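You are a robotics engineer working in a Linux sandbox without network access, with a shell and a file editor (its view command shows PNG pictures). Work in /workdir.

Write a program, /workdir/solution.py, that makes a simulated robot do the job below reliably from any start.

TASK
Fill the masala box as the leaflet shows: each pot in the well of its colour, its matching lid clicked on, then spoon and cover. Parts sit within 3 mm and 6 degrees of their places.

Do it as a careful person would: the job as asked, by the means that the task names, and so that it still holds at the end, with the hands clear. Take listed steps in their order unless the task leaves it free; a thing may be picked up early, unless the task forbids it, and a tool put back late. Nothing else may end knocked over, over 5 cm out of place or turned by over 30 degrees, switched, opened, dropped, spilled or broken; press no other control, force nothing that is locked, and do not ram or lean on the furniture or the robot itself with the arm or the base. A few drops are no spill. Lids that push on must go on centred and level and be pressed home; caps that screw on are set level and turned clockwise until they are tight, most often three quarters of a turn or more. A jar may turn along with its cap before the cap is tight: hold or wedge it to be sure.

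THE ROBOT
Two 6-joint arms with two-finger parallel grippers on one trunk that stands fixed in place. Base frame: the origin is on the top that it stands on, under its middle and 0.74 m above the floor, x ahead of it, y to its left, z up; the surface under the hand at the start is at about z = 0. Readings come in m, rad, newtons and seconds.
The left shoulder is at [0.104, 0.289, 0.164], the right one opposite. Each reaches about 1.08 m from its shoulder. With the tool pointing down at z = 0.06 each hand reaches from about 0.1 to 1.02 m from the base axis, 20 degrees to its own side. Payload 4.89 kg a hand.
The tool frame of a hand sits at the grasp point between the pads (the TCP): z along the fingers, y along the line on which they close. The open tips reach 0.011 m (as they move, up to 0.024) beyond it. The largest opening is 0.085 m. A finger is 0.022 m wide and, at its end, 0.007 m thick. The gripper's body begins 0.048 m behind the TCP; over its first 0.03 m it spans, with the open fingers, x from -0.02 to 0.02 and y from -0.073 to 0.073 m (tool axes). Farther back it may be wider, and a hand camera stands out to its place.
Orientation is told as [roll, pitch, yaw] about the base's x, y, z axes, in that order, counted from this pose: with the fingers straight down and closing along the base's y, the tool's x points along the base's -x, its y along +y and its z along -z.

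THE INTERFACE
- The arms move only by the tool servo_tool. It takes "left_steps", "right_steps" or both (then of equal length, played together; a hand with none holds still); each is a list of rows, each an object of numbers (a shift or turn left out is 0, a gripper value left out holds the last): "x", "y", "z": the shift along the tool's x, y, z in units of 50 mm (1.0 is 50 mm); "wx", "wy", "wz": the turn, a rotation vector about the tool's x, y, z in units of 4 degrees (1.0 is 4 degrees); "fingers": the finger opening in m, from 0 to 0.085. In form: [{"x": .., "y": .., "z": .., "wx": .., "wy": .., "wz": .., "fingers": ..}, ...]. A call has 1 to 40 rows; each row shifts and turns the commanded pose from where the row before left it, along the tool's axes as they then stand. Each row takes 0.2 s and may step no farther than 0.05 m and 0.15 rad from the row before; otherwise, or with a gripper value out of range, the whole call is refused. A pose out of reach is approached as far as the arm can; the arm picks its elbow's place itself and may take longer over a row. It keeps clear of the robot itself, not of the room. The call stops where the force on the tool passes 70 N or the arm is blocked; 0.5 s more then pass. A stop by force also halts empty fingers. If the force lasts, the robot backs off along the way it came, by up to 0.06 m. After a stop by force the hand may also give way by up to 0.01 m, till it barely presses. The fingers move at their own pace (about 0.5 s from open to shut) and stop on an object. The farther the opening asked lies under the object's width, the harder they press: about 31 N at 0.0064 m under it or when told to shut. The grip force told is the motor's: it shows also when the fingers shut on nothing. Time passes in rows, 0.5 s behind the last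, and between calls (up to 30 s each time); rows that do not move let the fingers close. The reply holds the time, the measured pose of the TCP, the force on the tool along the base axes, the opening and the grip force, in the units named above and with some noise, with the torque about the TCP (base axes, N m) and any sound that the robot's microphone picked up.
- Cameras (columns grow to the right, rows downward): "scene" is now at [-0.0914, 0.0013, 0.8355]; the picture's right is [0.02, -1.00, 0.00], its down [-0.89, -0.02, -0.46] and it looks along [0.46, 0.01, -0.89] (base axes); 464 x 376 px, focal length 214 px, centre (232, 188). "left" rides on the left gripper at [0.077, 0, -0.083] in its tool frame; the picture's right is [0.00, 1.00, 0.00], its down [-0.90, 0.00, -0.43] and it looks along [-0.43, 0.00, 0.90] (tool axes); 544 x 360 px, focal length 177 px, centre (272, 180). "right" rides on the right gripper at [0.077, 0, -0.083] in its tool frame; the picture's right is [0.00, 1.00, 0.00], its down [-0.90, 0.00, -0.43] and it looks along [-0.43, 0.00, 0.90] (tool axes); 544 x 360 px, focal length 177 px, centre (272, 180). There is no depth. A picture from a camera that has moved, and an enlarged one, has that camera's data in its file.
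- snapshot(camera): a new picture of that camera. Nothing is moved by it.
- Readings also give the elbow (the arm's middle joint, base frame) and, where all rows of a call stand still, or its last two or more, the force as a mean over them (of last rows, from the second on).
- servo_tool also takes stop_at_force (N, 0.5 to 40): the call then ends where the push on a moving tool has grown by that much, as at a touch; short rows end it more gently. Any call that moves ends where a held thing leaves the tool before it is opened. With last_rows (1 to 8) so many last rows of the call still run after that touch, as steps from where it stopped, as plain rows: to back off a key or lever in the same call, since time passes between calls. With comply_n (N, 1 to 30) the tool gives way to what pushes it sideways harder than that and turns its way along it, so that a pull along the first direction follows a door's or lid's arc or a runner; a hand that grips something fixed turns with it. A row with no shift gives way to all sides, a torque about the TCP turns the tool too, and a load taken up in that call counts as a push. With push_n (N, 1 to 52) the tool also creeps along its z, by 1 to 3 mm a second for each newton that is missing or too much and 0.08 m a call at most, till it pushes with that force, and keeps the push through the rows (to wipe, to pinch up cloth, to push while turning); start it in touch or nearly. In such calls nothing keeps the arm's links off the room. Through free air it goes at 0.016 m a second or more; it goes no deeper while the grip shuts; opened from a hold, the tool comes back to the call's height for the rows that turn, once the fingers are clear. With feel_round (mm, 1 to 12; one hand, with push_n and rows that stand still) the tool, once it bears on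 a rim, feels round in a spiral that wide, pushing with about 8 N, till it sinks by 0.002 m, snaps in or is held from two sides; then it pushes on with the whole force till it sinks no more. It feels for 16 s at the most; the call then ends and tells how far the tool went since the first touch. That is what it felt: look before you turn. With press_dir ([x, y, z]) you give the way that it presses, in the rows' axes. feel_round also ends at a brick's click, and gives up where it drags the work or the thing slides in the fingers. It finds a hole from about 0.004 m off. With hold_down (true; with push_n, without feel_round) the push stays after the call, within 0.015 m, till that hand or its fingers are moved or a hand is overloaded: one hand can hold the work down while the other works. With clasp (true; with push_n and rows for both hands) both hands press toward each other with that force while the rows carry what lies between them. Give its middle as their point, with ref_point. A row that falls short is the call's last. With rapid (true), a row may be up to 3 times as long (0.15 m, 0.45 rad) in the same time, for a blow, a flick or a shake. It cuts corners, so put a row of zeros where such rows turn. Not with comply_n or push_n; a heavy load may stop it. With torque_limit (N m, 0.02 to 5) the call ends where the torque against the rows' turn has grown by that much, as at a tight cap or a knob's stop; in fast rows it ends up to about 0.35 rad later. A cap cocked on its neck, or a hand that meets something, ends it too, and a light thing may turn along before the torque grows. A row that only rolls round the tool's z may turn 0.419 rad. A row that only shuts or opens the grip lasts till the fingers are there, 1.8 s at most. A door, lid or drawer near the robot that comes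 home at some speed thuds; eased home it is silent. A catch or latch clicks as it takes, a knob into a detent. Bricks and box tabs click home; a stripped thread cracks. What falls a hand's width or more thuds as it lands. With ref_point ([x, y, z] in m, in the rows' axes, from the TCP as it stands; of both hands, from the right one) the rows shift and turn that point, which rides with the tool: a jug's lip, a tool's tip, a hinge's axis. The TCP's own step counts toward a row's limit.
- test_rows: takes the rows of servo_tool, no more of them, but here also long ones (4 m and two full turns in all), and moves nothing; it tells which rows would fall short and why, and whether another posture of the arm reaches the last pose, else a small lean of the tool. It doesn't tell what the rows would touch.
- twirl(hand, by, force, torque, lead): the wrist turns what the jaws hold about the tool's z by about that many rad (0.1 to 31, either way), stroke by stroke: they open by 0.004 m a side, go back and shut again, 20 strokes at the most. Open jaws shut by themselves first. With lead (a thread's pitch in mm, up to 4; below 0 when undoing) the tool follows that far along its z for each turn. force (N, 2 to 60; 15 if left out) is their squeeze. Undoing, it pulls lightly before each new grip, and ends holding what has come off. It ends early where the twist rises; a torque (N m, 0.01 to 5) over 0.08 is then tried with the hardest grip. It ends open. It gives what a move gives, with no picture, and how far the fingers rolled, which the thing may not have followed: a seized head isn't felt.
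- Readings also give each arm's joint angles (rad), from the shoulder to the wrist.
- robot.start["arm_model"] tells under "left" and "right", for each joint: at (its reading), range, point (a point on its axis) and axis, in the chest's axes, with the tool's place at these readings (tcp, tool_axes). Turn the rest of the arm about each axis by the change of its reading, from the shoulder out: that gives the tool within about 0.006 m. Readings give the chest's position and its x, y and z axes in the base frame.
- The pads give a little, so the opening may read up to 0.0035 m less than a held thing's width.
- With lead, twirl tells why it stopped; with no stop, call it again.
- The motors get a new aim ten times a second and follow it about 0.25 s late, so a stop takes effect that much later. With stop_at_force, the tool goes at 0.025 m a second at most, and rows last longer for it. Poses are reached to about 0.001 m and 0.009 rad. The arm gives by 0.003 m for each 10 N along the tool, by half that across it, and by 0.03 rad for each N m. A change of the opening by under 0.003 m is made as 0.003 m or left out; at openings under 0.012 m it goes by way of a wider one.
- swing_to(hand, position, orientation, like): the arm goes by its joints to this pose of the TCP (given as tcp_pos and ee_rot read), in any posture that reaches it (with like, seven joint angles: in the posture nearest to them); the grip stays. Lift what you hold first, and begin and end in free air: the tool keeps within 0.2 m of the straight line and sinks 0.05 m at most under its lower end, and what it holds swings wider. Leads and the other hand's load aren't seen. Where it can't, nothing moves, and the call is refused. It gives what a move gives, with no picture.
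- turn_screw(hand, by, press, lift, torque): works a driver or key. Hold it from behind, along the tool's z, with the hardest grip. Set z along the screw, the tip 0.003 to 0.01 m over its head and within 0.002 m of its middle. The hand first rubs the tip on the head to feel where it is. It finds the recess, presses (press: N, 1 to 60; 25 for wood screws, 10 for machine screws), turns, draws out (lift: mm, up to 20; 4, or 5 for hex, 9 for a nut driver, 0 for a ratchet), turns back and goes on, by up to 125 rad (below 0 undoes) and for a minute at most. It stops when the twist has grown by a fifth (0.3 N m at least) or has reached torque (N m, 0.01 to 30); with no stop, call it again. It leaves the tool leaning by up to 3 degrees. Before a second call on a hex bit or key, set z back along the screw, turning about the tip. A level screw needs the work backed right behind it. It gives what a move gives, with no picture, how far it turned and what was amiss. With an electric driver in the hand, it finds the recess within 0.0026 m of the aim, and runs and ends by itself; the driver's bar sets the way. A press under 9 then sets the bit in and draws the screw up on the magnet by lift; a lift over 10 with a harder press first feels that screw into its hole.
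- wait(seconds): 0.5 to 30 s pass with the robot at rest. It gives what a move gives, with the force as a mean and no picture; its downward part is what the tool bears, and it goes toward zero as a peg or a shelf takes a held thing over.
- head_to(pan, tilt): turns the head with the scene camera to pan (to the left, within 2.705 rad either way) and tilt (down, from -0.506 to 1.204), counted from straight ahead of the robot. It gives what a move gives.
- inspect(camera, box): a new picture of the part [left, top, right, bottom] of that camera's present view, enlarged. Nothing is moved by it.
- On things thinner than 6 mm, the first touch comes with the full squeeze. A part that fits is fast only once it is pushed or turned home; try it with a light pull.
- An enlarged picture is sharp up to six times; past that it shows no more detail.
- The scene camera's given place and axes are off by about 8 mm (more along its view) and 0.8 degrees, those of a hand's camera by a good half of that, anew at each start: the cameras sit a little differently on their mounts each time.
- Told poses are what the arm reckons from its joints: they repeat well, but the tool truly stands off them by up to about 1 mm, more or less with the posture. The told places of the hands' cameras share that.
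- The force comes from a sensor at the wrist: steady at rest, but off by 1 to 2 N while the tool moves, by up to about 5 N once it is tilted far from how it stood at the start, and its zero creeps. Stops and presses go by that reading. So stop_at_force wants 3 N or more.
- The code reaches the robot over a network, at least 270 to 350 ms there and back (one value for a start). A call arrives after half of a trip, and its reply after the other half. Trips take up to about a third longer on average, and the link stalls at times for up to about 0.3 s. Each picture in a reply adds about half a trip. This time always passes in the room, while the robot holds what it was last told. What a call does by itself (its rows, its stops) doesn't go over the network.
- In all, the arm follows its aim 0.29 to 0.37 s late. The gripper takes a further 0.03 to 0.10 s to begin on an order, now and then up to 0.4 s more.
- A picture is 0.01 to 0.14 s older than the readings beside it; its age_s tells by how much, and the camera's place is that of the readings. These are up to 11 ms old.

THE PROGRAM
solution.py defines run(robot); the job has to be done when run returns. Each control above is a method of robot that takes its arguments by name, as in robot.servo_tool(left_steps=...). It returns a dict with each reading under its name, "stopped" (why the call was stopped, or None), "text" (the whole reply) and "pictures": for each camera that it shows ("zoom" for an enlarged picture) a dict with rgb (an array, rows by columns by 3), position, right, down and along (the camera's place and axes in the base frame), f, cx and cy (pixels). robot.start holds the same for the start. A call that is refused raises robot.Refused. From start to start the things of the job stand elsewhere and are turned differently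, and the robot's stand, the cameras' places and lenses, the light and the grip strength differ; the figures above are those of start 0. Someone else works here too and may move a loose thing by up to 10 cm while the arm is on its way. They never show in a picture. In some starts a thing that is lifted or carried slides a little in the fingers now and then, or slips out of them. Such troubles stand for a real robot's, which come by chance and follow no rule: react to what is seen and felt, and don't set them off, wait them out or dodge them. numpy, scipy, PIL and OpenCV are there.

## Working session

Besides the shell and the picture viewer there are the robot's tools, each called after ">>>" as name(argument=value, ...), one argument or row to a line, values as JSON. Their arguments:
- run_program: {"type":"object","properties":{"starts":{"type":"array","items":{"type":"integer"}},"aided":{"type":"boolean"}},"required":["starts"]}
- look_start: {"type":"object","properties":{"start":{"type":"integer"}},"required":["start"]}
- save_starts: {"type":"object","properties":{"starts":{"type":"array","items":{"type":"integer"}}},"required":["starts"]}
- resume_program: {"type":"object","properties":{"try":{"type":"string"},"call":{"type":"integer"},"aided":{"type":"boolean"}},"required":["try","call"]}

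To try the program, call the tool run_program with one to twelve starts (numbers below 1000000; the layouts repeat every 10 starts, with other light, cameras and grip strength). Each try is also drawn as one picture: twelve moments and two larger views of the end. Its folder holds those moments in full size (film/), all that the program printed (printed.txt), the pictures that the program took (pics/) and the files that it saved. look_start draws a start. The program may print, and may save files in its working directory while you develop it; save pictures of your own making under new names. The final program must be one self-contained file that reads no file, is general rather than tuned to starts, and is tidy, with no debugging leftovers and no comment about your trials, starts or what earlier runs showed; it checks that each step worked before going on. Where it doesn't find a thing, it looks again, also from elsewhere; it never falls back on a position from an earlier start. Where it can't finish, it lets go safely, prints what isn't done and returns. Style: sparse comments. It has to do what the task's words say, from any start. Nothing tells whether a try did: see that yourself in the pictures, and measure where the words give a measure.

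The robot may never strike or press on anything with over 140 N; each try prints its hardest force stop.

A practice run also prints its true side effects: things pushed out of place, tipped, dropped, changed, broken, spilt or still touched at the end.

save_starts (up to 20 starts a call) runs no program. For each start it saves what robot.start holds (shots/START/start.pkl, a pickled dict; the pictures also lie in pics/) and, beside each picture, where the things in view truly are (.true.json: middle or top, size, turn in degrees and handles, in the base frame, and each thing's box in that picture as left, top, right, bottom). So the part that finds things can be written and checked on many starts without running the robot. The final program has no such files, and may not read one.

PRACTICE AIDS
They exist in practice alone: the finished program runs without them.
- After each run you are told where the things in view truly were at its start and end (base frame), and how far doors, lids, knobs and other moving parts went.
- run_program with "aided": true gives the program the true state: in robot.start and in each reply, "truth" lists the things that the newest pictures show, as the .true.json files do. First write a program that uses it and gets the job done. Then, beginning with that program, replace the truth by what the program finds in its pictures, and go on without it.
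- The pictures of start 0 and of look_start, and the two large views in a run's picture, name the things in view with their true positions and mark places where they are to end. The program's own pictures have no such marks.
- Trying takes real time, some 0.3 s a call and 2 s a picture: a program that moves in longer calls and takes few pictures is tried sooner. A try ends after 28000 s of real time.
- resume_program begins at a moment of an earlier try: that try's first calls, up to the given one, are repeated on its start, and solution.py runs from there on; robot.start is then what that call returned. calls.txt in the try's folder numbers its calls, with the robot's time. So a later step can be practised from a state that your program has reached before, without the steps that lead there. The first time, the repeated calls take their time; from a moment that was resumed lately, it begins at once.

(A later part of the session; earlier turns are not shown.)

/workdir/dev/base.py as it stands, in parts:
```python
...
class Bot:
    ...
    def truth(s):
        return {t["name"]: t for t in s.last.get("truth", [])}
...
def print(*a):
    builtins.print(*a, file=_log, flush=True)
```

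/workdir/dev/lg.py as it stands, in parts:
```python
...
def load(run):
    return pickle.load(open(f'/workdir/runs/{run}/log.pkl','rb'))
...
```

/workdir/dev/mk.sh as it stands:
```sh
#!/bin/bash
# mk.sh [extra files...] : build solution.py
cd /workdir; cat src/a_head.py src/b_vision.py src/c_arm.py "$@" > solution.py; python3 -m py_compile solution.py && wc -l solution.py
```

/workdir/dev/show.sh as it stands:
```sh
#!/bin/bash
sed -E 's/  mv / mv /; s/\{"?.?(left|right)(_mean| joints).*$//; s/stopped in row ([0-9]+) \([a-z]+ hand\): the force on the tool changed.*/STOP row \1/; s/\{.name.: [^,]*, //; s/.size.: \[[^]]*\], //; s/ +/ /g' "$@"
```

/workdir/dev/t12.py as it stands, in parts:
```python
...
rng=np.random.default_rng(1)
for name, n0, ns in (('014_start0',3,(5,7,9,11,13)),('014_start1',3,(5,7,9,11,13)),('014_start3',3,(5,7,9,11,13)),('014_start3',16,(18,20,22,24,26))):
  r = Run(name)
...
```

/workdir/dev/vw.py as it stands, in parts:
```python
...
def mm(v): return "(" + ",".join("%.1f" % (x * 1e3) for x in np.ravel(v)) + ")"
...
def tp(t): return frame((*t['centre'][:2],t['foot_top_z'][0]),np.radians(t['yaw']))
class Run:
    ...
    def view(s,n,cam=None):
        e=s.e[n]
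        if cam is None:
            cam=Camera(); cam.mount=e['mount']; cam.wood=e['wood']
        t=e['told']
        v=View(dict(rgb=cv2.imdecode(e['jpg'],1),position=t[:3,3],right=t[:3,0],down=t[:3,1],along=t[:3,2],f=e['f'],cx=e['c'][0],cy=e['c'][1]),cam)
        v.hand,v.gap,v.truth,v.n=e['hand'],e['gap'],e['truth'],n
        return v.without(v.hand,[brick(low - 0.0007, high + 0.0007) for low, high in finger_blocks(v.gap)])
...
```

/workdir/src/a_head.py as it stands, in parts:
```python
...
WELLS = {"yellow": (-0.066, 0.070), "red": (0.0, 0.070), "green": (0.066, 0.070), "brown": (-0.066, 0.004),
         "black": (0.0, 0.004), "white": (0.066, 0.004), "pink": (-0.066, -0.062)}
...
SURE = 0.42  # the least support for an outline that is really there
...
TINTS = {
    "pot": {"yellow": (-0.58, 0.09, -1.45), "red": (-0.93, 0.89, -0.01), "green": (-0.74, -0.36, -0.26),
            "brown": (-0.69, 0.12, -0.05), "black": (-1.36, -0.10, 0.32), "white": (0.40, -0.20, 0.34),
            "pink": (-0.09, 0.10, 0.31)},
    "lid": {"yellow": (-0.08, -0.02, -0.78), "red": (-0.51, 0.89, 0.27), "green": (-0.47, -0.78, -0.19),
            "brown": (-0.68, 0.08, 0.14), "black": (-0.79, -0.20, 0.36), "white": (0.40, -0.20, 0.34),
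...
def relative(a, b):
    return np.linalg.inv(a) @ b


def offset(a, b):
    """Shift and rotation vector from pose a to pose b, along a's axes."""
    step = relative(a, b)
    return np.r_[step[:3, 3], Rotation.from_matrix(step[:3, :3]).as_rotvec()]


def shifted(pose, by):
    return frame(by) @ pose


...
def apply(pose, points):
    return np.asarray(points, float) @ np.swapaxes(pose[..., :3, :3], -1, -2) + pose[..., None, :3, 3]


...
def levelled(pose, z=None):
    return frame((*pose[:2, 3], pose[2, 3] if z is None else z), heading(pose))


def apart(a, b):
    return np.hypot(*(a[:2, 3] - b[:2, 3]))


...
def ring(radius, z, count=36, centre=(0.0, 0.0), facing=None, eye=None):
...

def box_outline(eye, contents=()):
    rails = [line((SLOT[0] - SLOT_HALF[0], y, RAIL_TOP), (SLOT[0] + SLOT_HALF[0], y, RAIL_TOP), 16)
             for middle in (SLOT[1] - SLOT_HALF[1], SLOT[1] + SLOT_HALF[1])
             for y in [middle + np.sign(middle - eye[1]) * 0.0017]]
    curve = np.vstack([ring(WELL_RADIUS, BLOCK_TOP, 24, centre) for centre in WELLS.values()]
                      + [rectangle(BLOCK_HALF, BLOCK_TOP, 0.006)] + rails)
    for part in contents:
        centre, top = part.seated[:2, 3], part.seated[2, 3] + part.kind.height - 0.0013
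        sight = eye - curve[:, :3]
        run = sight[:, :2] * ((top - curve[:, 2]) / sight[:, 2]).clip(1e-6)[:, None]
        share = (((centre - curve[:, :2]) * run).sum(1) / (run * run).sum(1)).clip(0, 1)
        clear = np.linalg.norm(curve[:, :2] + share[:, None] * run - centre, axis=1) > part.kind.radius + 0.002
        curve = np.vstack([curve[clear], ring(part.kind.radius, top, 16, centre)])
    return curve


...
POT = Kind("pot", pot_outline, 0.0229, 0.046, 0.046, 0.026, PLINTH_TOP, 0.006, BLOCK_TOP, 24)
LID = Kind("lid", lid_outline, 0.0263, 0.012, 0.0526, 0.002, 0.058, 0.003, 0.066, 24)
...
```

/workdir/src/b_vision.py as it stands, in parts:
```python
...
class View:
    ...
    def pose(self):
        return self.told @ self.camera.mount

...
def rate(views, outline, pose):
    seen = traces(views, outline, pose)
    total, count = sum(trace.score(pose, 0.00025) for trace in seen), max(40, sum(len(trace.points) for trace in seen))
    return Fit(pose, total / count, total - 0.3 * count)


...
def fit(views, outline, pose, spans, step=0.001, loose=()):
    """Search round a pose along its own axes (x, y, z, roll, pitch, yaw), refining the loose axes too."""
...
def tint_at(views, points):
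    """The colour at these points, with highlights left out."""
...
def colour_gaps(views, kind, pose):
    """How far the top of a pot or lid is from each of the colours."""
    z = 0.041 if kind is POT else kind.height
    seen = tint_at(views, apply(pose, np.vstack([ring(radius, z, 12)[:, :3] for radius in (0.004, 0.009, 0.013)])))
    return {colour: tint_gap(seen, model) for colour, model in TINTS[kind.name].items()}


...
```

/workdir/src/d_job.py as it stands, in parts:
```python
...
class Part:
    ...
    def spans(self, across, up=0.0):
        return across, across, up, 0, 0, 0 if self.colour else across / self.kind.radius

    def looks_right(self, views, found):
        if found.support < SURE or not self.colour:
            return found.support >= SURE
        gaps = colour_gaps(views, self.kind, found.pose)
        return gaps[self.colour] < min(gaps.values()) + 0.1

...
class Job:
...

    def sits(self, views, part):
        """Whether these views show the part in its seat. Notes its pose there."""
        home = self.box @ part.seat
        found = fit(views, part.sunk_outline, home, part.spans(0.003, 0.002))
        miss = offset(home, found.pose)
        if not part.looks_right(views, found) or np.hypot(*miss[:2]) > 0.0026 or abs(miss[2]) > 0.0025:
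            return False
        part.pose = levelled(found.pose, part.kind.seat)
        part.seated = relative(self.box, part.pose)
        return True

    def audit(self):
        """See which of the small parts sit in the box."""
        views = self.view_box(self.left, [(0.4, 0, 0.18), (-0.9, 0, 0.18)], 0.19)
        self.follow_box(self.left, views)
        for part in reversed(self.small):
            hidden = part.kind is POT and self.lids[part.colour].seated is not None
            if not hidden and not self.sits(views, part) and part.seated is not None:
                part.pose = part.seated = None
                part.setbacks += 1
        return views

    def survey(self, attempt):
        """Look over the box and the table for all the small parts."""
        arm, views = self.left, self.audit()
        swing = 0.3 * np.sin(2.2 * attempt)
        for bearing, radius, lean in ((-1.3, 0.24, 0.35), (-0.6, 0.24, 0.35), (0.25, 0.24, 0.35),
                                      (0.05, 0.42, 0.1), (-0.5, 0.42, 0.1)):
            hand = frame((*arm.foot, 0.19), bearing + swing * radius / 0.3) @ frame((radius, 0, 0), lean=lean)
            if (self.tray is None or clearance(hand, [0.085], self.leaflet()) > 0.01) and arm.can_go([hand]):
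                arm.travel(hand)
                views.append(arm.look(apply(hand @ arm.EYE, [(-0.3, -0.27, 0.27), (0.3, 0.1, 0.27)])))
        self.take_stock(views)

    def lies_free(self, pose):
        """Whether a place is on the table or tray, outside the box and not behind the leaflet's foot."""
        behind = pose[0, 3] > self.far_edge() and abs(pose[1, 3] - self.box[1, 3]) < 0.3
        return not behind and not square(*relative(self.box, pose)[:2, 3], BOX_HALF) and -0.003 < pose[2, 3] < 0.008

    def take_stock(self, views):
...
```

```bash
cd /workdir/dev; cat > t13.py <<'E'
from vw import *
class Rb: pass
rb=Rb(); rb.start=pickle.load(open('../shots/0/start.pkl','rb')); r=Run('014_start0')
for ns in ((22,26),(20,24),(57,),(107,),(177,),(193,),(212,),(232,),(254,),(276,),(279,)):
    j=Job(rb); views=[r.view(n,None if n>30 else r.view(57).camera) for n in ns]; B=[f for f in r.fits if f['kind']=='box_outline' and isinstance(f['n'],int) and f['n']<=max(ns[0],57)][-1]['pose']; j.box=B
    out=[]
    for p in j.small:
        f=fit(views,p.sunk_outline,B@p.seat,p.spans(0.003,0.002)); ok=j.sits(views,p)
        T=[t for t in views[0].truth.values() if t['name'].endswith(p.kind.name) and np.linalg.norm(tp(t)[:3,3]-(B@p.seat)[:3,3])<0.006]
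        if ok or T or f.support>0.3: out.append(f"{p.colour[:3]}{p.kind.name[0].upper()}{'+' if ok else '-'}{'T' if T else 'F'}{f.support:.2f}"+(mm(offset(B@p.seat,f.pose)[:3]) if ok or T else ''))
    print(ns,' '.join(out))
E
python3 t13.py
```

```text
(22, 26) greP-F0.31 broP-F0.32 blaP-F0.34 whiP-F0.38 pinP-F0.37 broL-F0.30 blaL-F0.32 S-F0.33
(20, 24) yelP-F0.34 redP-F0.37 greP-F0.33 broP-F0.33 blaP-F0.35 whiP-F0.36 greL-F0.30 S-F0.40
(57,) yelP+T0.70(-0.5,0.3,0.1) redP+F0.49(1.7,-0.2,-1.1) blaP-F0.32 pinP-F0.33 yelL-F0.52 blaL-F0.30
(107,) yelP+T0.68(0.5,-1.5,1.2) redP+T0.76(-0.8,0.2,0.2) greP-T0.00(0.0,0.0,0.0) broP+T0.71(-0.0,-0.5,1.1) blaP-F0.32 pinP-F0.42 yelL-F0.36 redL-F0.45 broL-F0.51 blaL-F0.31 pinL-F0.32
(177,) yelP-T0.00(0.0,0.0,0.0) redP+T0.75(-0.7,-1.7,1.5) greP-T0.00(0.0,0.0,0.0) broP+T0.68(0.0,-1.4,1.4) blaP+T0.78(-0.7,-0.7,0.3) whiP-T0.00(0.0,0.0,0.0) pinP+T0.60(-0.2,0.4,-0.0) redL-F0.47 broL-F0.37 blaL-F0.37 pinL-F0.47 S-F0.52
(193,) yelP-T0.29(2.1,2.0,6.8) redP+T0.70(-1.3,1.1,0.2) greP-T0.00(0.0,0.0,0.0) broP+T0.66(-0.7,1.1,1.0) blaP+T0.75(-1.0,0.7,-0.9) whiP-T0.00(0.0,0.0,0.0) pinP+T0.69(-0.7,1.7,0.2) yelL+T0.73(-0.7,0.3,-0.7) redL-F0.43 broL-F0.43 blaL-F0.51 pinL-F0.39
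(212,) yelP-T0.34(0.2,-3.1,8.1) redP+T0.72(-0.7,1.0,0.3) greP-T0.00(0.0,0.0,0.0) broP+T0.70(-0.1,1.0,0.9) blaP+T0.66(-0.8,1.1,1.0) whiP-T0.00(0.0,0.0,0.0) pinP+T0.69(-0.3,1.8,0.4) yelL+T0.69(-0.5,-0.8,-0.0) redL-F0.54 broL-F0.47 blaL-F0.60 pinL-F0.47
(232,) yelP-T0.35(6.6,1.0,9.7) redP-T0.31(3.0,0.0,2.2) greP+T0.68(-1.1,0.7,0.4) broP-T0.76(0.4,1.0,1.1) blaP+T0.69(0.1,1.1,1.5) whiP+T0.66(-0.3,1.0,2.3) pinP-T0.67(1.2,2.6,2.2) yelL+T0.65(-0.8,-0.8,-0.3) redL+T0.61(-1.5,1.2,0.4) greL-F0.50 broL-F0.39 blaL-F0.51 whiL-F0.49 pinL-F0.39 S-F0.51
(254,) yelP-T0.00(-0.0,0.0,0.0) redP-T0.37(5.2,-2.3,3.1) greP-T0.29(2.1,-3.6,6.1) broP-T0.73(0.2,0.4,0.4) blaP+T0.75(0.5,0.3,1.2) whiP+T0.70(-0.4,-0.5,-0.5) pinP-T0.00(-0.0,0.0,0.0) yelL-T0.00(-0.0,0.0,0.0) redL+T0.59(-1.8,1.5,-1.5) greL+T0.61(0.7,1.6,-0.4) broL-F0.53 blaL-F0.45 whiL-F0.47
(276,) yelP-T0.36(-3.2,-0.5,5.9) redP-T0.38(1.9,-0.3,2.7) greP-T0.60(3.6,2.3,-7.7) broP-T0.22(1.0,1.8,0.4) blaP-T0.73(-0.6,0.0,-3.0) whiP+T0.67(-1.6,-0.4,-0.3) pinP+T0.64(-0.8,1.3,0.1) yelL+T0.73(-0.6,-0.8,-1.6) redL+T0.68(-1.0,1.2,-1.3) greL-T0.47(-4.4,-3.5,-1.1) broL-T0.47(-0.8,-0.7,-4.5) blaL-F0.41 whiL-F0.34 pinL-F0.39 S-F0.43
(279,) yelP-T0.51(-0.9,-0.0,-4.5) redP-T0.00(0.0,-0.0,0.0) greP-T0.00(0.0,-0.0,0.0) broP-T0.24(3.1,-2.6,1.9) blaP-T0.41(-0.3,-0.1,-1.8) whiP-T0.00(0.0,0.0,0.0) pinP-T0.42(-1.2,0.4,-4.0) yelL-T0.63(0.0,-1.6,-0.3) redL-T0.00(0.0,-0.0,0.0) greL-T0.00(0.0,-0.0,0.0) broL+T0.56(-0.9,-0.3,0.0)
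```

```bash
cd /workdir/dev; cat > t14.py <<'E'
from vw import *
N = dict(zip(WELLS, ("turmeric", "chilli", "fenugreek", "cumin", "mustard", "salt", "rock salt")))
r=Run('014_start0')
for kind in (POT,LID):
  for c in WELLS:
    out=[]
    for n in (28,31,34,37,40,44,47,60,63,94,97,110,126,164,177,188,193,212,227,232,247,254,261,264,269,276,279):
        v=r.view(n); t=v.truth.get(N[c]+' pot' if kind is POT else c+' spice lid')
        if t is None: continue
        P=shifted(tp(t),(.0003,-.0015,0))
        if kind is POT and v.truth.get(c+' spice lid',{'foot_top_z':[0]})['foot_top_z'][0]>.05 and v.truth[c+' spice lid']['foot_top_z'][0]<.07: continue
        if rate([v],kind.outline,P).support<0.4: continue
        g=colour_gaps([v],kind,P); z = 0.041 if kind is POT else kind.height
        seen = tint_at([v], apply(P, np.vstack([ring(radius, z, 12)[:, :3] for radius in (0.004, 0.009, 0.013)])))
        o=min((k for k in g if k!=c),key=g.get)
        out.append((g[o]-g[c],n,o,g[c],seen))
    out.sort(key=lambda x:x[0]); print(kind.name,c,len(out),' | '.join('%d %.2f %s own%.2f %s'%(n,m,o,own,s) for m,n,o,own,s in out[:3]), 'model',TINTS[kind.name][c])
E
python3 t14.py;  python3 vw.py 2 1.0 014_start0 232 254 276 279
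```

```text
Traceback (most recent call last):
  File "/workdir/dev/t14.py", line 8, in <module>
    v=r.view(n); t=v.truth.get(N[c]+' pot' if kind is POT else c+' spice lid')
  File "/workdir/dev/vw.py", line 12, in view
    e=s.e[n]
      ~~~^^^
KeyError: 28
```

View /workdir/v/a.png

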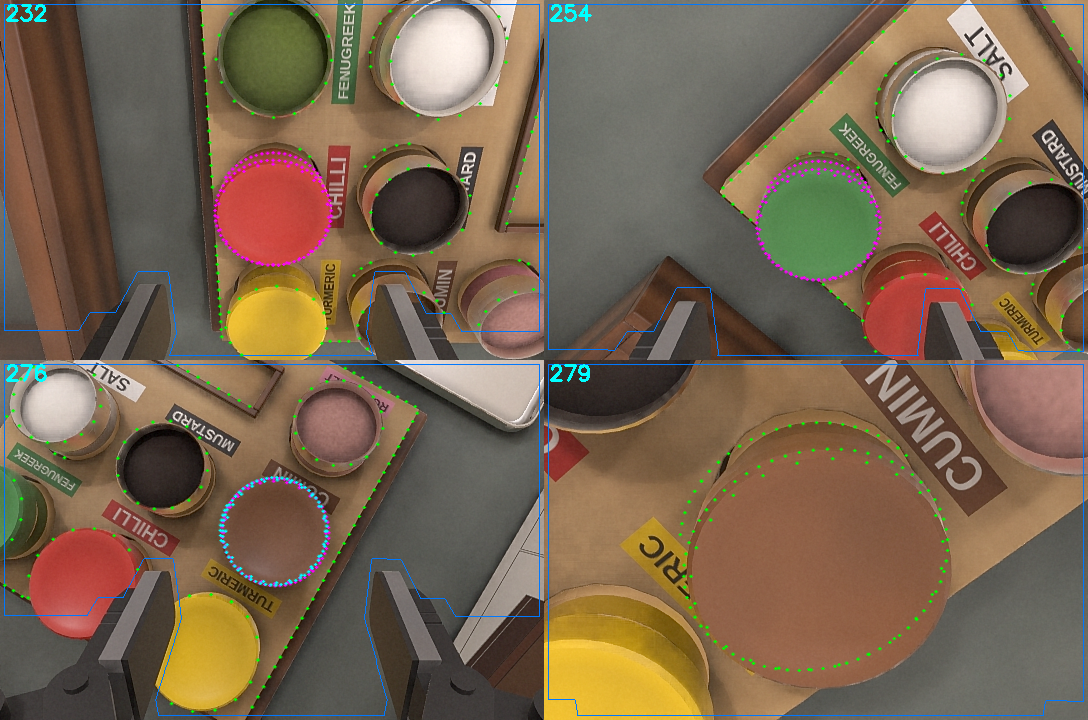

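```bash
cd /workdir/dev; sed -i 's/for n in (28,31.*279):/for n in [k for k in r.e if 27<k<280]:/' t14.py; python3 t14.py
```

```text
pot yellow 15 47 0.81 green own0.15 [-1.09  0.1  -1.46] | 52 0.89 green own0.09 [-0.86  0.09 -1.49] | 123 0.90 green own0.28 [-0.93  0.09 -1.82] model (-0.58, 0.09, -1.45)
pot red 23 139 0.42 pink own10.70 [9. 9. 9.] | 177 0.42 pink own10.70 [9. 9. 9.] | 41 0.65 brown own0.08 [-0.86  0.85  0.09] model (-0.93, 0.89, -0.01)
pot green 15 38 -1.06 red own11.75 [9. 9. 9.] | 68 -1.06 red own11.75 [9. 9. 9.] | 102 -1.06 red own11.75 [9. 9. 9.] model (-0.74, -0.36, -0.26)
pot brown 27 134 -0.59 red own11.29 [9. 9. 9.] | 199 -0.59 red own11.29 [9. 9. 9.] | 232 -0.59 red own11.29 [9. 9. 9.] model (-0.69, 0.12, -0.05)
pot black 24 60 -0.68 red own11.37 [9. 9. 9.] | 188 -0.68 red own11.37 [9. 9. 9.] | 204 0.30 pink own0.07 [-1.16 -0.08  0.38] model (-1.36, -0.1, 0.32)
pot white 14 29 -0.62 red own11.32 [9. 9. 9.] | 129 0.16 pink own0.12 [-0.01 -0.19  0.34] | 134 0.18 pink own0.12 [ 0.   -0.2   0.37] model (0.4, -0.2, 0.34)
pot pink 22 44 -0.42 red own11.12 [9. 9. 9.] | 94 -0.42 red own11.12 [9. 9. 9.] | 149 -0.42 red own11.12 [9. 9. 9.] model (-0.09, 0.1, 0.31)
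lid yellow 21 247 -1.10 red own11.65 [9. 9. 9.] | 279 -1.10 red own11.65 [9. 9. 9.] | 183 0.51 brown own0.13 [-0.51  0.02 -0.77] model (-0.08, -0.02, -0.78)
lid red 21 222 0.27 pink own0.22 [-0.64  0.67  0.33] | 32 0.37 pink own10.55 [9. 9. 9.] | 38 0.37 pink own10.55 [9. 9. 9.] model (-0.51, 0.89, 0.27)
lid green 22 35 -1.50 red own12.05 [9. 9. 9.] | 86 -1.50 red own12.05 [9. 9. 9.] | 94 -1.50 red own12.05 [9. 9. 9.] model (-0.47, -0.78, -0.19)
lid brown 8 29 0.20 pink own0.11 [-0.37  0.13  0.15] | 149 0.23 pink own0.09 [-0.47  0.14  0.16] | 155 0.26 pink own0.08 [-0.52  0.14  0.12] model (-0.68, 0.08, 0.14)
lid black 10 35 0.27 brown own0.05 [-0.96 -0.19  0.37] | 38 0.28 brown own0.05 [-0.93 -0.19  0.39] | 155 0.29 brown own0.04 [-0.91 -0.19  0.37] model (-0.79, -0.2, 0.36)
lid white 8 29 -0.77 red own11.32 [9. 9. 9.] | 149 -0.77 red own11.32 [9. 9. 9.] | 35 0.29 black own0.04 [ 0.29 -0.2   0.36] model (0.4, -0.2, 0.34)
lid pink 10 41 0.30 white own0.10 [0.29 0.18 0.54] | 161 0.32 brown own0.07 [0.21 0.19 0.54] | 38 0.34 brown own0.07 [0.24 0.2  0.55] model (0.04, 0.24, 0.52)
```

```bash
cd /workdir; python3 - <<'E'
def sub(path, pairs):
    s=open(path).read()
    for a,b in pairs:
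        assert s.count(a)==1,(path,a,s.count(a)); s=s.replace(a,b)
    open(path,'w').write(s)
sub('src/d_job.py',[
("return gaps[self.colour] < min(gaps.values()) + 0.1","return gaps[self.colour] < min(0.4, *gaps.values()) + 0.1"),
('''        found = fit(views, part.sunk_outline, home, part.spans(0.003, 0.002))
        miss = offset(home, found.pose)
        if not part.looks_right(views, found) or np.hypot(*miss[:2]) > 0.0026 or abs(miss[2]) > 0.0025:
            return False
        part.pose = levelled(found.pose, part.kind.seat)
        part.seated = relative(self.box, part.pose)
''','''        found = fit(views, part.sunk_outline, home, part.spans(0.002))
        if not part.looks_right(views, found) or apart(home, found.pose) > 0.0028:
            return False
        part.pose, part.seated = found.pose, relative(self.box, found.pose)
'''),
])
E
cd dev; sed -i 's/p.spans(0.003,0.002)/p.spans(0.002)/; s/if ok or T or f.support>0.3:/if ok or (T and f.support>0) or f.support>0.35:/; s/\[:3\]) if ok/[:2]) if ok/' t13.py; python3 t13.py
```

```text
(22, 26) 
(20, 24) 
(57,) yelP+T0.70(-0.5,0.3) redP+F0.48(1.9,-0.3) yelL-F0.37
(107,) yelP+T0.67(0.1,-0.8) redP+T0.76(-0.8,0.3) broP+T0.69(-0.3,-0.0) broL-F0.39
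(177,) redP-T0.76(-0.6,-0.2) broP+T0.67(-0.4,-0.6) blaP+T0.78(-0.7,-0.5) pinP+T0.60(-0.2,0.4) redL-F0.45 broL-F0.36 pinL-F0.42 S-F0.48
(193,) yelP-T0.25(2.4,2.8) redP+T0.71(-1.2,1.1) broP+T0.67(-0.8,0.8) blaP+T0.74(-1.1,0.8) pinP+T0.69(-0.7,1.6) yelL+T0.74(-0.7,0.3) redL-F0.40 broL-F0.39 blaL+F0.47(-1.1,1.8) pinL-F0.37
(212,) yelP-T0.30(1.1,2.2) redP+T0.72(-0.8,1.0) broP+T0.69(-0.4,0.8) blaP+T0.67(-0.9,0.9) pinP+T0.69(-0.5,1.6) yelL+T0.69(-0.5,-0.8) redL-F0.44 broL-F0.36 blaL-F0.39 pinL-F0.46
(232,) yelP-T0.28(0.2,0.5) redP-T0.30(2.2,-1.3) greP+T0.67(-1.1,0.7) broP-T0.75(-0.3,0.7) blaP+T0.69(-0.4,0.7) whiP+T0.65(-0.5,-0.2) pinP+T0.66(-0.3,1.3) yelL+T0.65(-0.6,-0.9) redL+T0.61(-1.7,1.2) greL-F0.49 broL-F0.38 whiL-F0.43 pinL-F0.38 S-F0.50
(254,) redP-T0.34(-0.2,0.8) greP-T0.25(-0.9,-2.3) broP-T0.73(-0.2,0.4) blaP+T0.74(-0.3,0.3) whiP+T0.70(-0.2,-0.5) redL+T0.58(-0.9,1.0) greL+T0.61(0.8,1.5) broL-F0.51 blaL-F0.36 whiL-F0.40
(276,) yelP-T0.33(-2.8,-2.9) redP-T0.37(3.3,2.1) greP-T0.59(-0.6,0.6) broP-T0.23(1.1,1.8) blaP+T0.72(-1.4,0.3) whiP+T0.67(-1.8,-0.4) pinP+T0.64(-0.8,1.3) yelL+T0.73(-0.4,-1.3) redL+T0.68(-1.7,1.0) greL-T0.50(-0.0,0.9) broL-T0.42(-0.8,-0.8) blaL-F0.38 pinL-F0.38
(279,) yelP+T0.49(0.1,-2.3) broP-T0.25(2.6,-2.3) blaP-T0.41(-0.2,-0.7) pinP-T0.40(0.4,0.2) yelL-T0.63(0.1,-1.8) broL+T0.56(-0.9,-0.3)
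```

```bash
cd /workdir; python3 - <<'E'
def sub(path, pairs):
    s=open(path).read()
    for a,b in pairs:
        assert s.count(a)==1,(path,a,s.count(a)); s=s.replace(a,b)
    open(path,'w').write(s)
sub('src/d_job.py',[
('''    def looks_right(self, views, found):
        if found.support < SURE or not self.colour:
            return found.support >= SURE
''','''    def looks_right(self, views, found, least=SURE):
        if found.support < least or not self.colour:
            return found.support >= least
'''),
('''    def sits(self, views, part):
        """Whether these views show the part in its seat. Notes its pose there."""
        home = self.box @ part.seat
        found = fit(views, part.sunk_outline, home, part.spans(0.002))
        if not part.looks_right(views, found) or apart(home, found.pose) > 0.0028:
''','''    def in_seat(self, views, part):
        return fit(views, part.sunk_outline, self.box @ part.seat, part.spans(0.002))

    def sits(self, views, part, least=SURE):
        """Whether these views show the part in its seat (a lid: more clearly than the bare pot). Notes its pose."""
        found = self.in_seat(views, part)
        if part.kind is LID:
            least = max(0.3, self.in_seat(views, self.pots[part.colour]).support)
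        if not part.looks_right(views, found, least) or apart(self.box @ part.seat, found.pose) > 0.003:
'''),
('''        """See which of the small parts sit in the box."""''','''        """See that the parts put in the box are still in their seats."""'''),
("if not hidden and not self.sits(views, part) and part.seated is not None:","if part.seated is not None and not hidden and not self.sits(views, part):"),
('''        arm, views = self.left, self.audit()
''','''        arm, box_views = self.left, self.audit()
        views = list(box_views)
'''),
('''        self.take_stock(views)

''','''        self.take_stock(views)
        for part in self.small:
            if part.pose is None and (part.kind is not LID or self.pots[part.colour].seated is not None):
                self.sits(box_views, part, 0.55)

'''),
])
E
dev/mk.sh src/d_job.py dev/wrap.py
```

```text
1282 solution.py
```

>>> run_program(
  starts=[0,1,2,3,4,6],
  aided=true,
)

```text
start 0: the program ran to its end; ended at 714 s after 361 calls; force stops 0; side effects: none; picture: runs/016_start0/film.png
truly, at the start (base frame, m): masala box base middle [0.331, -0.008, 0.022], turned -178.0 degrees; turmeric pot middle [0.459, 0.329, 0.027], turned -90.0 degrees; chilli pot middle [0.388, 0.407, 0.027], turned -90.0 degrees; fenugreek pot middle [0.459, 0.173, 0.027], turned -90.0 degrees; cumin pot middle [0.388, 0.251, 0.027], turned -90.0 degrees; mustard pot middle [0.459, 0.407, 0.027], turned -90.0 degrees; salt pot middle [0.388, 0.329, 0.027], turned -90.0 degrees; rock salt pot middle [0.459, 0.251, 0.027], turned -90.0 degrees; wooden spice spoon middle [0.282, 0.407, 0.011], turned 0.0 degrees; masala box cover middle [0.354, -0.297, 0.042], turned -90.0 degrees; yellow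 spice lid middle [0.247, 0.251, 0.01], turned 90.0 degrees; red spice lid middle [0.318, 0.173, 0.01], turned 90.0 degrees; green spice lid middle [0.388, 0.173, 0.01], turned 90.0 degrees; black spice lid middle [0.318, 0.251, 0.01], turned 90.0 degrees; white spice lid middle [0.249, 0.163, 0.01], turned -84.0 degrees; pink spice lid middle [0.284, 0.337, 0.01], turned -117.0 degrees
truly, at the end (base frame, m): masala box base middle [0.331, -0.008, 0.022], turned -178.0 degrees; turmeric pot middle [0.4, -0.076, 0.043], turned -89.0 degrees; chilli pot middle [0.334, -0.078, 0.043], turned -88.0 degrees; fenugreek pot middle [0.267, -0.079, 0.043], turned -88.0 degrees; cumin pot middle [0.396, -0.01, 0.043], turned -127.0 degrees; mustard pot middle [0.331, -0.013, 0.043], turned -117.0 degrees; salt pot middle [0.264, -0.014, 0.043], turned -133.0 degrees; rock salt pot middle [0.396, 0.055, 0.043], turned -132.0 degrees; wooden spice spoon middle [0.295, 0.057, 0.045], turned -178.0 degrees; masala box cover middle [0.331, -0.009, 0.062], turned -88.0 degrees; yellow spice lid middle [0.4, -0.076, 0.063], turned 92.0 degrees; red spice lid middle [0.334, -0.078, 0.063], turned 97.0 degrees; green spice lid middle [0.267, -0.079, 0.063], turned 112.0 degrees; brown spice lid middle [0.396, -0.01, 0.063], turned 83.0 degrees; black spice lid middle [0.331, -0.013, 0.063], turned 138.0 degrees; white spice lid middle [0.264, -0.014, 0.063], turned -98.0 degrees
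The box is filled and covered.

start 1: the program ran to its end; ended at 240 s after 207 calls; force stops 0; side effects: none; picture: runs/016_start1/film.png
truly, at the start (base frame, m): masala box base middle [0.208, -0.109, 0.022], turned 96.0 degrees; turmeric pot middle [0.409, 0.279, 0.027], turned -90.0 degrees; chilli pot middle [0.338, 0.357, 0.027], turned -90.0 degrees; fenugreek pot middle [0.409, 0.123, 0.027], turned -90.0 degrees; cumin pot middle [0.338, 0.201, 0.027], turned -90.0 degrees; mustard pot middle [0.425, 0.366, 0.027], turned -42.0 degrees; salt pot middle [0.338, 0.279, 0.027], turned -90.0 degrees; rock salt pot middle [0.409, 0.201, 0.027], turned -90.0 degrees; wooden spice spoon middle [0.251, 0.352, 0.011], turned -1.0 degrees; masala box cover middle [0.34, -0.457, 0.042], turned 96.0 degrees; yellow spice lid middle [0.197, 0.201, 0.01], turned 90.0 degrees; red spice lid middle [0.268, 0.123, 0.01], turned 90.0 degrees; green spice lid middle [0.338, 0.123, 0.01], turned 90.0 degrees; brown spice lid middle [0.074, 0.272, 0.006], turned -175.0 degrees; black spice lid middle [0.268, 0.201, 0.01], turned 90.0 degrees; white spice lid middle [0.197, 0.123, 0.01], turned 90.0 degrees
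truly, at the end (base frame, m): masala box base middle [0.208, -0.109, 0.022], turned 96.0 degrees; turmeric pot middle [0.409, 0.279, 0.027], turned -70.0 degrees; chilli pot middle [0.338, 0.357, 0.027], turned -90.0 degrees; fenugreek pot middle [0.409, 0.123, 0.027], turned -90.0 degrees; cumin pot middle [0.338, 0.201, 0.027], turned -90.0 degrees; mustard pot middle [0.425, 0.366, 0.027], turned -42.0 degrees; salt pot middle [0.338, 0.279, 0.027], turned -90.0 degrees; rock salt pot middle [0.409, 0.201, 0.027], turned -90.0 degrees; wooden spice spoon middle [0.251, 0.352, 0.011], turned -2.0 degrees; masala box cover middle [0.34, -0.457, 0.042], turned 96.0 degrees; yellow spice lid middle [0.197, 0.201, 0.01], turned 90.0 degrees; red spice lid middle [0.268, 0.123, 0.01], turned 90.0 degrees; green spice lid middle [0.338, 0.123, 0.01], turned 90.0 degrees; brown spice lid middle [0.074, 0.272, 0.006], turned -175.0 degrees; black spice lid middle [0.268, 0.201, 0.01], turned 90.0 degrees; white spice lid middle [0.197, 0.123, 0.01], turned 90.0 degrees
Stopped: dev limit. Not done: yellow pot, red pot, green pot, brown pot, black pot, white pot, pink pot, yellow lid, red lid, green lid, brown lid, black lid, white lid, pink lid, spoon, cover.

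start 2: the program ran to its end; ended at 742 s after 402 calls; force stops 0; side effects: none; picture: runs/016_start2/film.png
truly, at the start (base frame, m): masala box base middle [0.27, -0.085, 0.022], turned -70.0 degrees; turmeric pot middle [0.409, 0.279, 0.027], turned -90.0 degrees; chilli pot middle [0.338, 0.357, 0.027], turned -90.0 degrees; fenugreek pot middle [0.409, 0.123, 0.027], turned -90.0 degrees; cumin pot middle [0.338, 0.201, 0.027], turned -90.0 degrees; mustard pot middle [0.424, 0.356, 0.027], turned 8.0 degrees; salt pot middle [0.338, 0.279, 0.027], turned -90.0 degrees; rock salt pot middle [0.42, 0.189, 0.027], turned 17.0 degrees; wooden spice spoon middle [0.232, 0.357, 0.011], turned 0.0 degrees; masala box cover middle [0.305, -0.428, 0.042], turned 99.0 degrees; yellow spice lid middle [0.197, 0.201, 0.01], turned 90.0 degrees; red spice lid middle [0.268, 0.123, 0.01], turned 90.0 degrees; green spice lid middle [0.338, 0.123, 0.01], turned 90.0 degrees; brown spice lid middle [0.047, 0.261, 0.006], turned -85.0 degrees; black spice lid middle [0.268, 0.201, 0.01], turned 90.0 degrees; white spice lid middle [0.197, 0.123, 0.01], turned 90.0 degrees
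truly, at the end (base frame, m): masala box base middle [0.27, -0.085, 0.022], turned -70.0 degrees; turmeric pot middle [0.314, 0.001, 0.043], turned -99.0 degrees; chilli pot middle [0.336, -0.061, 0.043], turned -115.0 degrees; fenugreek pot middle [0.359, -0.123, 0.043], turned -147.0 degrees; cumin pot middle [0.252, -0.023, 0.043], turned -101.0 degrees; mustard pot middle [0.274, -0.084, 0.043], turned -15.0 degrees; salt pot middle [0.296, -0.146, 0.043], turned -114.0 degrees; rock salt pot middle [0.189, -0.044, 0.043], turned 2.0 degrees; wooden spice spoon middle [0.22, -0.141, 0.045], turned -70.0 degrees; masala box cover middle [0.269, -0.085, 0.062], turned 111.0 degrees; yellow spice lid middle [0.314, 0.001, 0.063], turned 61.0 degrees; red spice lid middle [0.336, -0.061, 0.063], turned 15.0 degrees; green spice lid middle [0.359, -0.123, 0.063], turned 116.0 degrees; brown spice lid middle [0.252, -0.023, 0.063], turned -78.0 degrees; black spice lid middle [0.274, -0.084, 0.064], turned 66.0 degrees; white spice lid middle [0.296, -0.146, 0.063], turned 34.0 degrees
The box is filled and covered.

start 3: the program ran to its end; ended at 724 s after 361 calls; force stops 0; side effects: none; picture: runs/016_start3/film.png
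truly, at the start (base frame, m): masala box base middle [0.291, 0.089, 0.022], turned -86.0 degrees; turmeric pot middle [0.45, 0.435, 0.027], turned -89.0 degrees; chilli pot middle [0.378, 0.512, 0.027], turned -89.0 degrees; fenugreek pot middle [0.454, 0.279, 0.027], turned -89.0 degrees; cumin pot middle [0.382, 0.356, 0.027], turned -89.0 degrees; mustard pot middle [0.449, 0.513, 0.027], turned -89.0 degrees; salt pot middle [0.38, 0.434, 0.027], turned -89.0 degrees; rock salt pot middle [0.452, 0.357, 0.027], turned -89.0 degrees; wooden spice spoon middle [0.272, 0.509, 0.011], turned 1.0 degrees; masala box cover middle [0.276, -0.201, 0.042], turned -78.0 degrees; yellow spice lid middle [0.24, 0.353, 0.01], turned 91.0 degrees; red spice lid middle [0.313, 0.276, 0.01], turned 91.0 degrees; green spice lid middle [0.383, 0.278, 0.01], turned 91.0 degrees; brown spice lid middle [0.165, 0.514, 0.006], turned -151.0 degrees; black spice lid middle [0.311, 0.354, 0.01], turned 91.0 degrees; white spice lid middle [0.242, 0.275, 0.01], turned 91.0 degrees
truly, at the end (base frame, m): masala box base middle [0.286, 0.086, 0.022], turned -88.0 degrees; turmeric pot middle [0.355, 0.155, 0.043], turned -84.0 degrees; chilli pot middle [0.357, 0.088, 0.043], turned -131.0 degrees; fenugreek pot middle [0.36, 0.023, 0.043], turned -131.0 degrees; cumin pot middle [0.289, 0.152, 0.043], turned -87.0 degrees; mustard pot middle [0.291, 0.085, 0.043], turned -131.0 degrees; salt pot middle [0.293, 0.02, 0.043], turned -130.0 degrees; rock salt pot middle [0.223, 0.149, 0.043], turned -86.0 degrees; wooden spice spoon middle [0.221, 0.046, 0.045], turned -88.0 degrees; masala box cover middle [0.286, 0.085, 0.062], turned -88.0 degrees; yellow spice lid middle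 [0.355, 0.155, 0.063], turned 168.0 degrees; red spice lid middle [0.357, 0.088, 0.063], turned 13.0 degrees; green spice lid middle [0.359, 0.022, 0.064], turned 88.0 degrees; brown spice lid middle [0.289, 0.152, 0.063], turned -168.0 degrees; black spice lid middle [0.291, 0.085, 0.063], turned 48.0 degrees; white spice lid middle [0.293, 0.02, 0.063], turned 73.0 degrees
The box is filled and covered.

start 4: the program ran to its end; ended at 708 s after 371 calls; force stops 0; side effects: none; picture: runs/016_start4/film.png
truly, at the start (base frame, m): masala box base middle [0.329, 0.083, 0.022], turned -85.0 degrees; turmeric pot middle [0.462, 0.448, 0.027], turned -118.0 degrees; chilli pot middle [0.37, 0.511, 0.027], turned -87.0 degrees; fenugreek pot middle [0.455, 0.282, 0.027], turned -87.0 degrees; cumin pot middle [0.38, 0.356, 0.027], turned -87.0 degrees; mustard pot middle [0.441, 0.516, 0.027], turned -87.0 degrees; salt pot middle [0.375, 0.433, 0.027], turned -87.0 degrees; rock salt pot middle [0.45, 0.36, 0.027], turned -87.0 degrees; wooden spice spoon middle [0.264, 0.505, 0.011], turned 3.0 degrees; masala box cover middle [0.233, -0.219, 0.042], turned 95.0 degrees; yellow spice lid middle [0.239, 0.347, 0.01], turned 93.0 degrees; red spice lid middle [0.314, 0.273, 0.01], turned 93.0 degrees; green spice lid middle [0.385, 0.278, 0.01], turned 93.0 degrees; brown spice lid middle [0.234, 0.425, 0.01], turned 93.0 degrees; black spice lid middle [0.309, 0.351, 0.01], turned 93.0 degrees; white spice lid middle [0.243, 0.269, 0.01], turned 93.0 degrees
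truly, at the end (base frame, m): masala box base middle [0.326, 0.082, 0.022], turned -85.0 degrees; turmeric pot middle [0.39, 0.154, 0.043], turned -103.0 degrees; chilli pot middle [0.397, 0.088, 0.043], turned -126.0 degrees; fenugreek pot middle [0.401, 0.022, 0.043], turned -118.0 degrees; cumin pot middle [0.325, 0.149, 0.043], turned -82.0 degrees; mustard pot middle [0.331, 0.082, 0.043], turned -126.0 degrees; salt pot middle [0.337, 0.016, 0.043], turned -126.0 degrees; rock salt pot middle [0.258, 0.142, 0.043], turned -80.0 degrees; wooden spice spoon middle [0.264, 0.042, 0.045], turned -85.0 degrees; masala box cover middle [0.326, 0.082, 0.062], turned 95.0 degrees; yellow spice lid middle [0.39, 0.154, 0.063], turned 64.0 degrees; red spice lid middle [0.397, 0.088, 0.063], turned 59.0 degrees; green spice lid middle [0.401, 0.022, 0.063], turned -149.0 degrees; brown spice lid middle [0.325, 0.149, 0.063], turned 99.0 degrees; black spice lid middle [0.331, 0.082, 0.063], turned 129.0 degrees; white spice lid middle [0.337, 0.016, 0.063], turned 93.0 degrees
The box is filled and covered.

start 6: the program ran to its end; ended at 738 s after 365 calls; force stops 0; side effects: none; picture: runs/016_start6/film.png
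truly, at the start (base frame, m): masala box base middle [0.204, -0.022, 0.022], turned 86.0 degrees; turmeric pot middle [0.459, 0.329, 0.027], turned -90.0 degrees; chilli pot middle [0.388, 0.407, 0.027], turned -90.0 degrees; fenugreek pot middle [0.459, 0.173, 0.027], turned -90.0 degrees; cumin pot middle [0.388, 0.251, 0.027], turned -90.0 degrees; mustard pot middle [0.477, 0.4, 0.027], turned -123.0 degrees; salt pot middle [0.388, 0.329, 0.027], turned -90.0 degrees; rock salt pot middle [0.459, 0.251, 0.027], turned -90.0 degrees; wooden spice spoon middle [0.299, 0.413, 0.011], turned 167.0 degrees; masala box cover middle [0.338, -0.384, 0.042], turned 0.0 degrees; yellow spice lid middle [0.247, 0.251, 0.01], turned 90.0 degrees; red spice lid middle [0.318, 0.173, 0.01], turned 90.0 degrees; green spice lid middle [0.388, 0.173, 0.01], turned 90.0 degrees; black spice lid middle [0.318, 0.251, 0.01], turned 90.0 degrees; white spice lid middle [0.247, 0.173, 0.01], turned 90.0 degrees; pink spice lid middle [0.318, 0.329, 0.01], turned 90.0 degrees
truly, at the end (base frame, m): masala box base middle [0.201, -0.02, 0.022], turned 83.0 degrees; turmeric pot middle [0.123, -0.078, 0.043], turned -85.0 degrees; chilli pot middle [0.132, -0.013, 0.043], turned -141.0 degrees; fenugreek pot middle [0.14, 0.053, 0.043], turned -142.0 degrees; cumin pot middle [0.191, -0.084, 0.043], turned -70.0 degrees; mustard pot middle [0.197, -0.02, 0.043], turned -170.0 degrees; salt pot middle [0.206, 0.046, 0.043], turned -142.0 degrees; rock salt pot middle [0.256, -0.092, 0.043], turned -97.0 degrees; wooden spice spoon middle [0.272, 0.007, 0.045], turned 84.0 degrees; masala box cover middle [0.202, -0.02, 0.062], turned -7.0 degrees; yellow spice lid middle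 [0.123, -0.078, 0.063], turned 143.0 degrees; red spice lid middle [0.132, -0.013, 0.063], turned -12.0 degrees; green spice lid middle [0.14, 0.053, 0.063], turned 103.0 degrees; brown spice lid middle [0.191, -0.084, 0.063], turned -8.0 degrees; black spice lid middle [0.197, -0.02, 0.063], turned 128.0 degrees; white spice lid middle [0.206, 0.046, 0.063], turned -1.0 degrees
The box is filled and covered.
```

```bash
cd /workdir; for s in 0 1 2 3 4 6; do echo "-- $s"; grep -E "SETBACK|SLID|calib|push_n" runs/016_start$s/dev.txt | dev/show.sh | cut -c1-150; done; for s in 0 2 3 4 6; do grep -E " over " runs/016_start$s/dev.txt | sed -E 's/.*over [a-z ]*//' | tr '\n' ' '; echo; done
```

```text
-- 0
[13 26s] calib 3s right (0.2,-2.3,0.9,-6.8,8.8,0.5) (331.2,-8.8,0.0)y-178.4 t0.0 [ 4.78 0.32 -0.47]
[26 54s] calib 4s left (1.2,-1.8,-3.9,5.2,2.2,-3.9) (331.2,-9.3,0.0)y-178.4 t0.0 [ 4.9 0.28 -0.43]
[240 474s] mv l 3 push_n=8 feel_round=4 press_dir=[-0.53 0. 0.85] (397.0,-13.3,83.9) 0.01 0.54 -0.99 F [1.4, 3.2, 0.6] gap 0.0528 30.4 STOP it sank an
[266 525s] mv l 3 push_n=8 feel_round=4 press_dir=[-0.01 0. 1. ] (331.1,-13.4,80.3) 0.01 0.01 0.81 F [0.2, 0.4, 1.6] gap 0.0528 30.7 STOP it sank and 
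-- 1
[13 27s] calib 3s right (-0.3,1.2,-13.2,-1.3,-13.6,-0.4) (207.4,-110.4,0.0)y95.7 t0.0 [ 4.98 0.2 -0.36]
[26 58s] calib 4s left (-4.6,-0.0,5.3,-4.7,5.3,-4.5) (207.6,-110.0,0.0)y95.8 t0.0 [ 4.98 0.19 -0.29]
[76 113s] SETBACK the hand cannot get there with the yellow pot
[99 113s] SETBACK the hand cannot get there with the yellow pot
[122 113s] SETBACK the hand cannot get there with the yellow pot
[177 205s] SETBACK the hand cannot get there with the yellow pot
[200 205s] SETBACK the hand cannot get there with the yellow pot
[200 205s] SETBACK dev limit
-- 2
[13 25s] calib 4s right (-0.6,1.3,-8.1,-3.1,-1.2,3.2) (270.9,-83.3,0.0)y-69.4 t0.0 [ 4.83 0.27 -0.5 ]
[26 54s] calib 4s left (4.6,2.0,0.6,-0.6,-1.6,-1.5) (270.5,-83.8,0.0)y-69.5 t0.0 [ 5. 0.27 -0.5 ]
[101 194s] SETBACK the left hand did not arrive (stopped in row 5 (left hand): the held thing left the tool; the commanded pose is now the measured on
[139 261s] SETBACK the black pot is not where it was
[282 517s] SLID brown lid (-1.5,-0.1,4.0,-0.0,120.7,0.0) true (292.0,-55.0,84.0) y-69 t0
[395 726s] SLID cover (10.9,-1.1,0.8,13.0,-129.3,5.0) true (274.0,-84.0,66.0) y111 t8
-- 3
[13 27s] calib 4s right (4.5,-0.8,-13.7,-0.4,-3.7,-2.0) (291.1,89.9,0.0)y-86.4 t0.0 [ 4.8 0.29 -0.46]
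[26 55s] calib 4s left (-1.2,-1.0,-9.3,-3.9,-1.4,-4.1) (291.2,90.3,0.0)y-86.3 t0.0 [ 4.84 0.3 -0.46]
[60 139s] mv l 3 push_n=8 feel_round=4 press_dir=[0.01 0. 1. ] (354.6,157.0,68.6) -0.01 -0.00 0.08 F [-4.7, -3.8, 8.9] gap 0.0459 43.6 {'the left tool
[144 305s] mv l 3 push_n=8 feel_round=4 press_dir=[0. 0.01 1. ] (291.4,20.8,68.2) 0.00 -0.01 -0.72 F [0.2, 0.0, -0.4] gap 0.0459 43.7 STOP it sank and
[175 360s] SLID yellow lid (0.5,0.1,-0.6,-0.0,-94.4,-0.0) true (362.0,207.0,83.0) y168 t0
[238 488s] SLID brown lid (0.1,0.0,0.0,-0.0,-55.0,0.0) true (343.0,155.0,83.0) y-168 t1
[284 573s] SLID white lid (-2.0,0.0,3.2,0.0,4.7,0.0) true (320.0,-24.0,85.0) y73 t0
[331 660s] SLID spoon (1.1,-0.2,-0.3,0.1,-230.9,-6.1) true (223.0,-6.0,82.0) y-88 t1
-- 4
[13 28s] calib 4s right (-0.8,-3.2,10.3,-1.1,2.7,1.7) (329.1,83.1,0.0)y-85.4 t0.0 [ 4.73 0.27 -0.42]
[26 56s] calib 3s left (-3.5,4.0,1.8,2.1,7.6,3.6) (328.2,83.4,0.0)y-85.4 t0.0 [ 4.7 0.36 -0.44]
[160 312s] mv l 3 push_n=8 feel_round=4 press_dir=[0.01 0. 1. ] (258.1,141.4,68.6) -0.00 -0.01 0.11 F [-0.5, 0.4, 1.4] gap 0.0461 26.4 STOP it sank an
[221 430s] mv l 3 push_n=8 feel_round=4 press_dir=[-0.01 -0. 1. ] (399.6,22.3,80.9) -0.01 0.00 1.16 F [0.7, 1.0, 1.5] gap 0.052 27.0 STOP it sank and 
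[349 666s] SETBACK the cover is not where it was
-- 6
[13 25s] calib 4s right (-4.8,-4.4,7.9,1.4,2.1,-1.0) (204.2,-22.6,0.0)y85.9 t0.0 [ 4.87 0.22 -0.38]
[26 54s] calib 4s left (-0.9,-2.2,-4.6,4.7,-0.9,-9.7) (203.7,-22.9,0.0)y85.9 t0.0 [ 5.01 0.19 -0.38]
[61 138s] mv l 3 push_n=8 feel_round=4 press_dir=[ 0. -0. 1.] (127.0,-82.4,67.0) -0.00 0.00 -0.06 F [-7.4, -3.5, 7.4] gap 0.0461 26.0 {'the left tool 
[111 247s] mv l 3 push_n=8 feel_round=4 press_dir=[0. 0. 1.] (191.5,-86.1,67.7) -0.00 -0.00 -0.04 F [2.4, -0.7, 7.0] gap 0.0461 26.0 {'the left tool w
[178 376s] mv l 3 push_n=8 feel_round=4 press_dir=[-0.17 0. 0.99] (123.3,-78.5,81.6) -0.02 0.16 0.94 F [1.7, -0.2, 0.8] gap 0.0528 25.6 STOP it sank a
[245 495s] SLID brown lid (-0.9,0.1,-0.2,-0.0,98.2,-0.0) true (191.0,-86.0,64.0) y-9 t1
[246 514s] mv l 3 push_n=8 feel_round=4 press_dir=[-0.55 -0. 0.84] (198.0,-86.0,82.9) 0.01 0.58 -0.35 F [-5.9, 1.6, 8.1] gap 0.052 25.9 {'the left too
[270 555s] SLID black lid (0.2,-0.0,0.5,-0.0,-94.3,-0.0) true (199.0,-20.0,62.0) y128 t6
[271 563s] mv l 3 push_n=8 feel_round=4 press_dir=[-0.01 -0. 1. ] (195.5,-20.4,81.0) -0.01 0.01 0.68 F [1.3, 1.0, 0.6] gap 0.0528 26.3 STOP it sank an
(-0.4,0.1) (0.3,0.1) (-0.1,-0.1) (-0.4,0.4) (0.1,-0.9) (-0.1,-1.0) (0.1,-0.1) (-0.2,0.5) (-0.5,0.1) (-0.3,-0.4) (-0.2,0.8) (0.2,-0.8) (0.0,0.7) (0.1,-0.7) (-0.7,-0.0) (-0.4,-0.4) 
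(-0.1,0.5) (-0.1,0.5) (0.4,0.3) (-0.5,0.4) (0.1,0.1) (-0.2,0.4) (0.1,-0.2) (-0.0,0.3) (0.0,0.3) (-0.3,-0.1) (-0.4,-0.8) (0.3,0.2) (0.1,-0.1) (-0.1,0.2) (-0.4,-0.3) (-0.1,0.1) 
(-0.4,-0.3) (0.3,-0.5) (0.2,0.1) (-0.2,-0.1) (-0.0,0.4) (0.4,-1.0) (-0.5,-0.2) (-0.5,-0.1) (-0.3,0.1) (-0.0,0.5) (0.5,0.3) (0.2,-0.5) (0.2,0.2) (-0.1,-0.5) (0.0,-0.5) (-0.3,-0.2) 
(0.4,0.1) (0.6,-1.0) (-0.1,0.1) (-0.3,0.3) (-0.6,-0.3) (-0.2,0.5) (-0.6,-0.3) (0.3,-0.1) (-0.3,-0.3) (-0.3,-0.2) (-0.1,0.0) (0.1,-0.6) (0.2,-0.3) (-0.3,-0.2) (-0.2,0.4) (0.4,0.3) 
(0.4,-0.5) (0.2,0.1) (-0.1,0.3) (0.7,0.4) (-0.1,0.4) (-0.3,0.3) (-0.4,0.6) (-0.6,-0.7) (-0.7,0.3) (-0.5,-0.0) (0.0,-0.2) (0.2,-0.3) (-0.3,0.2) (0.1,-0.1) (-0.6,0.1) (0.2,-0.8) 
```

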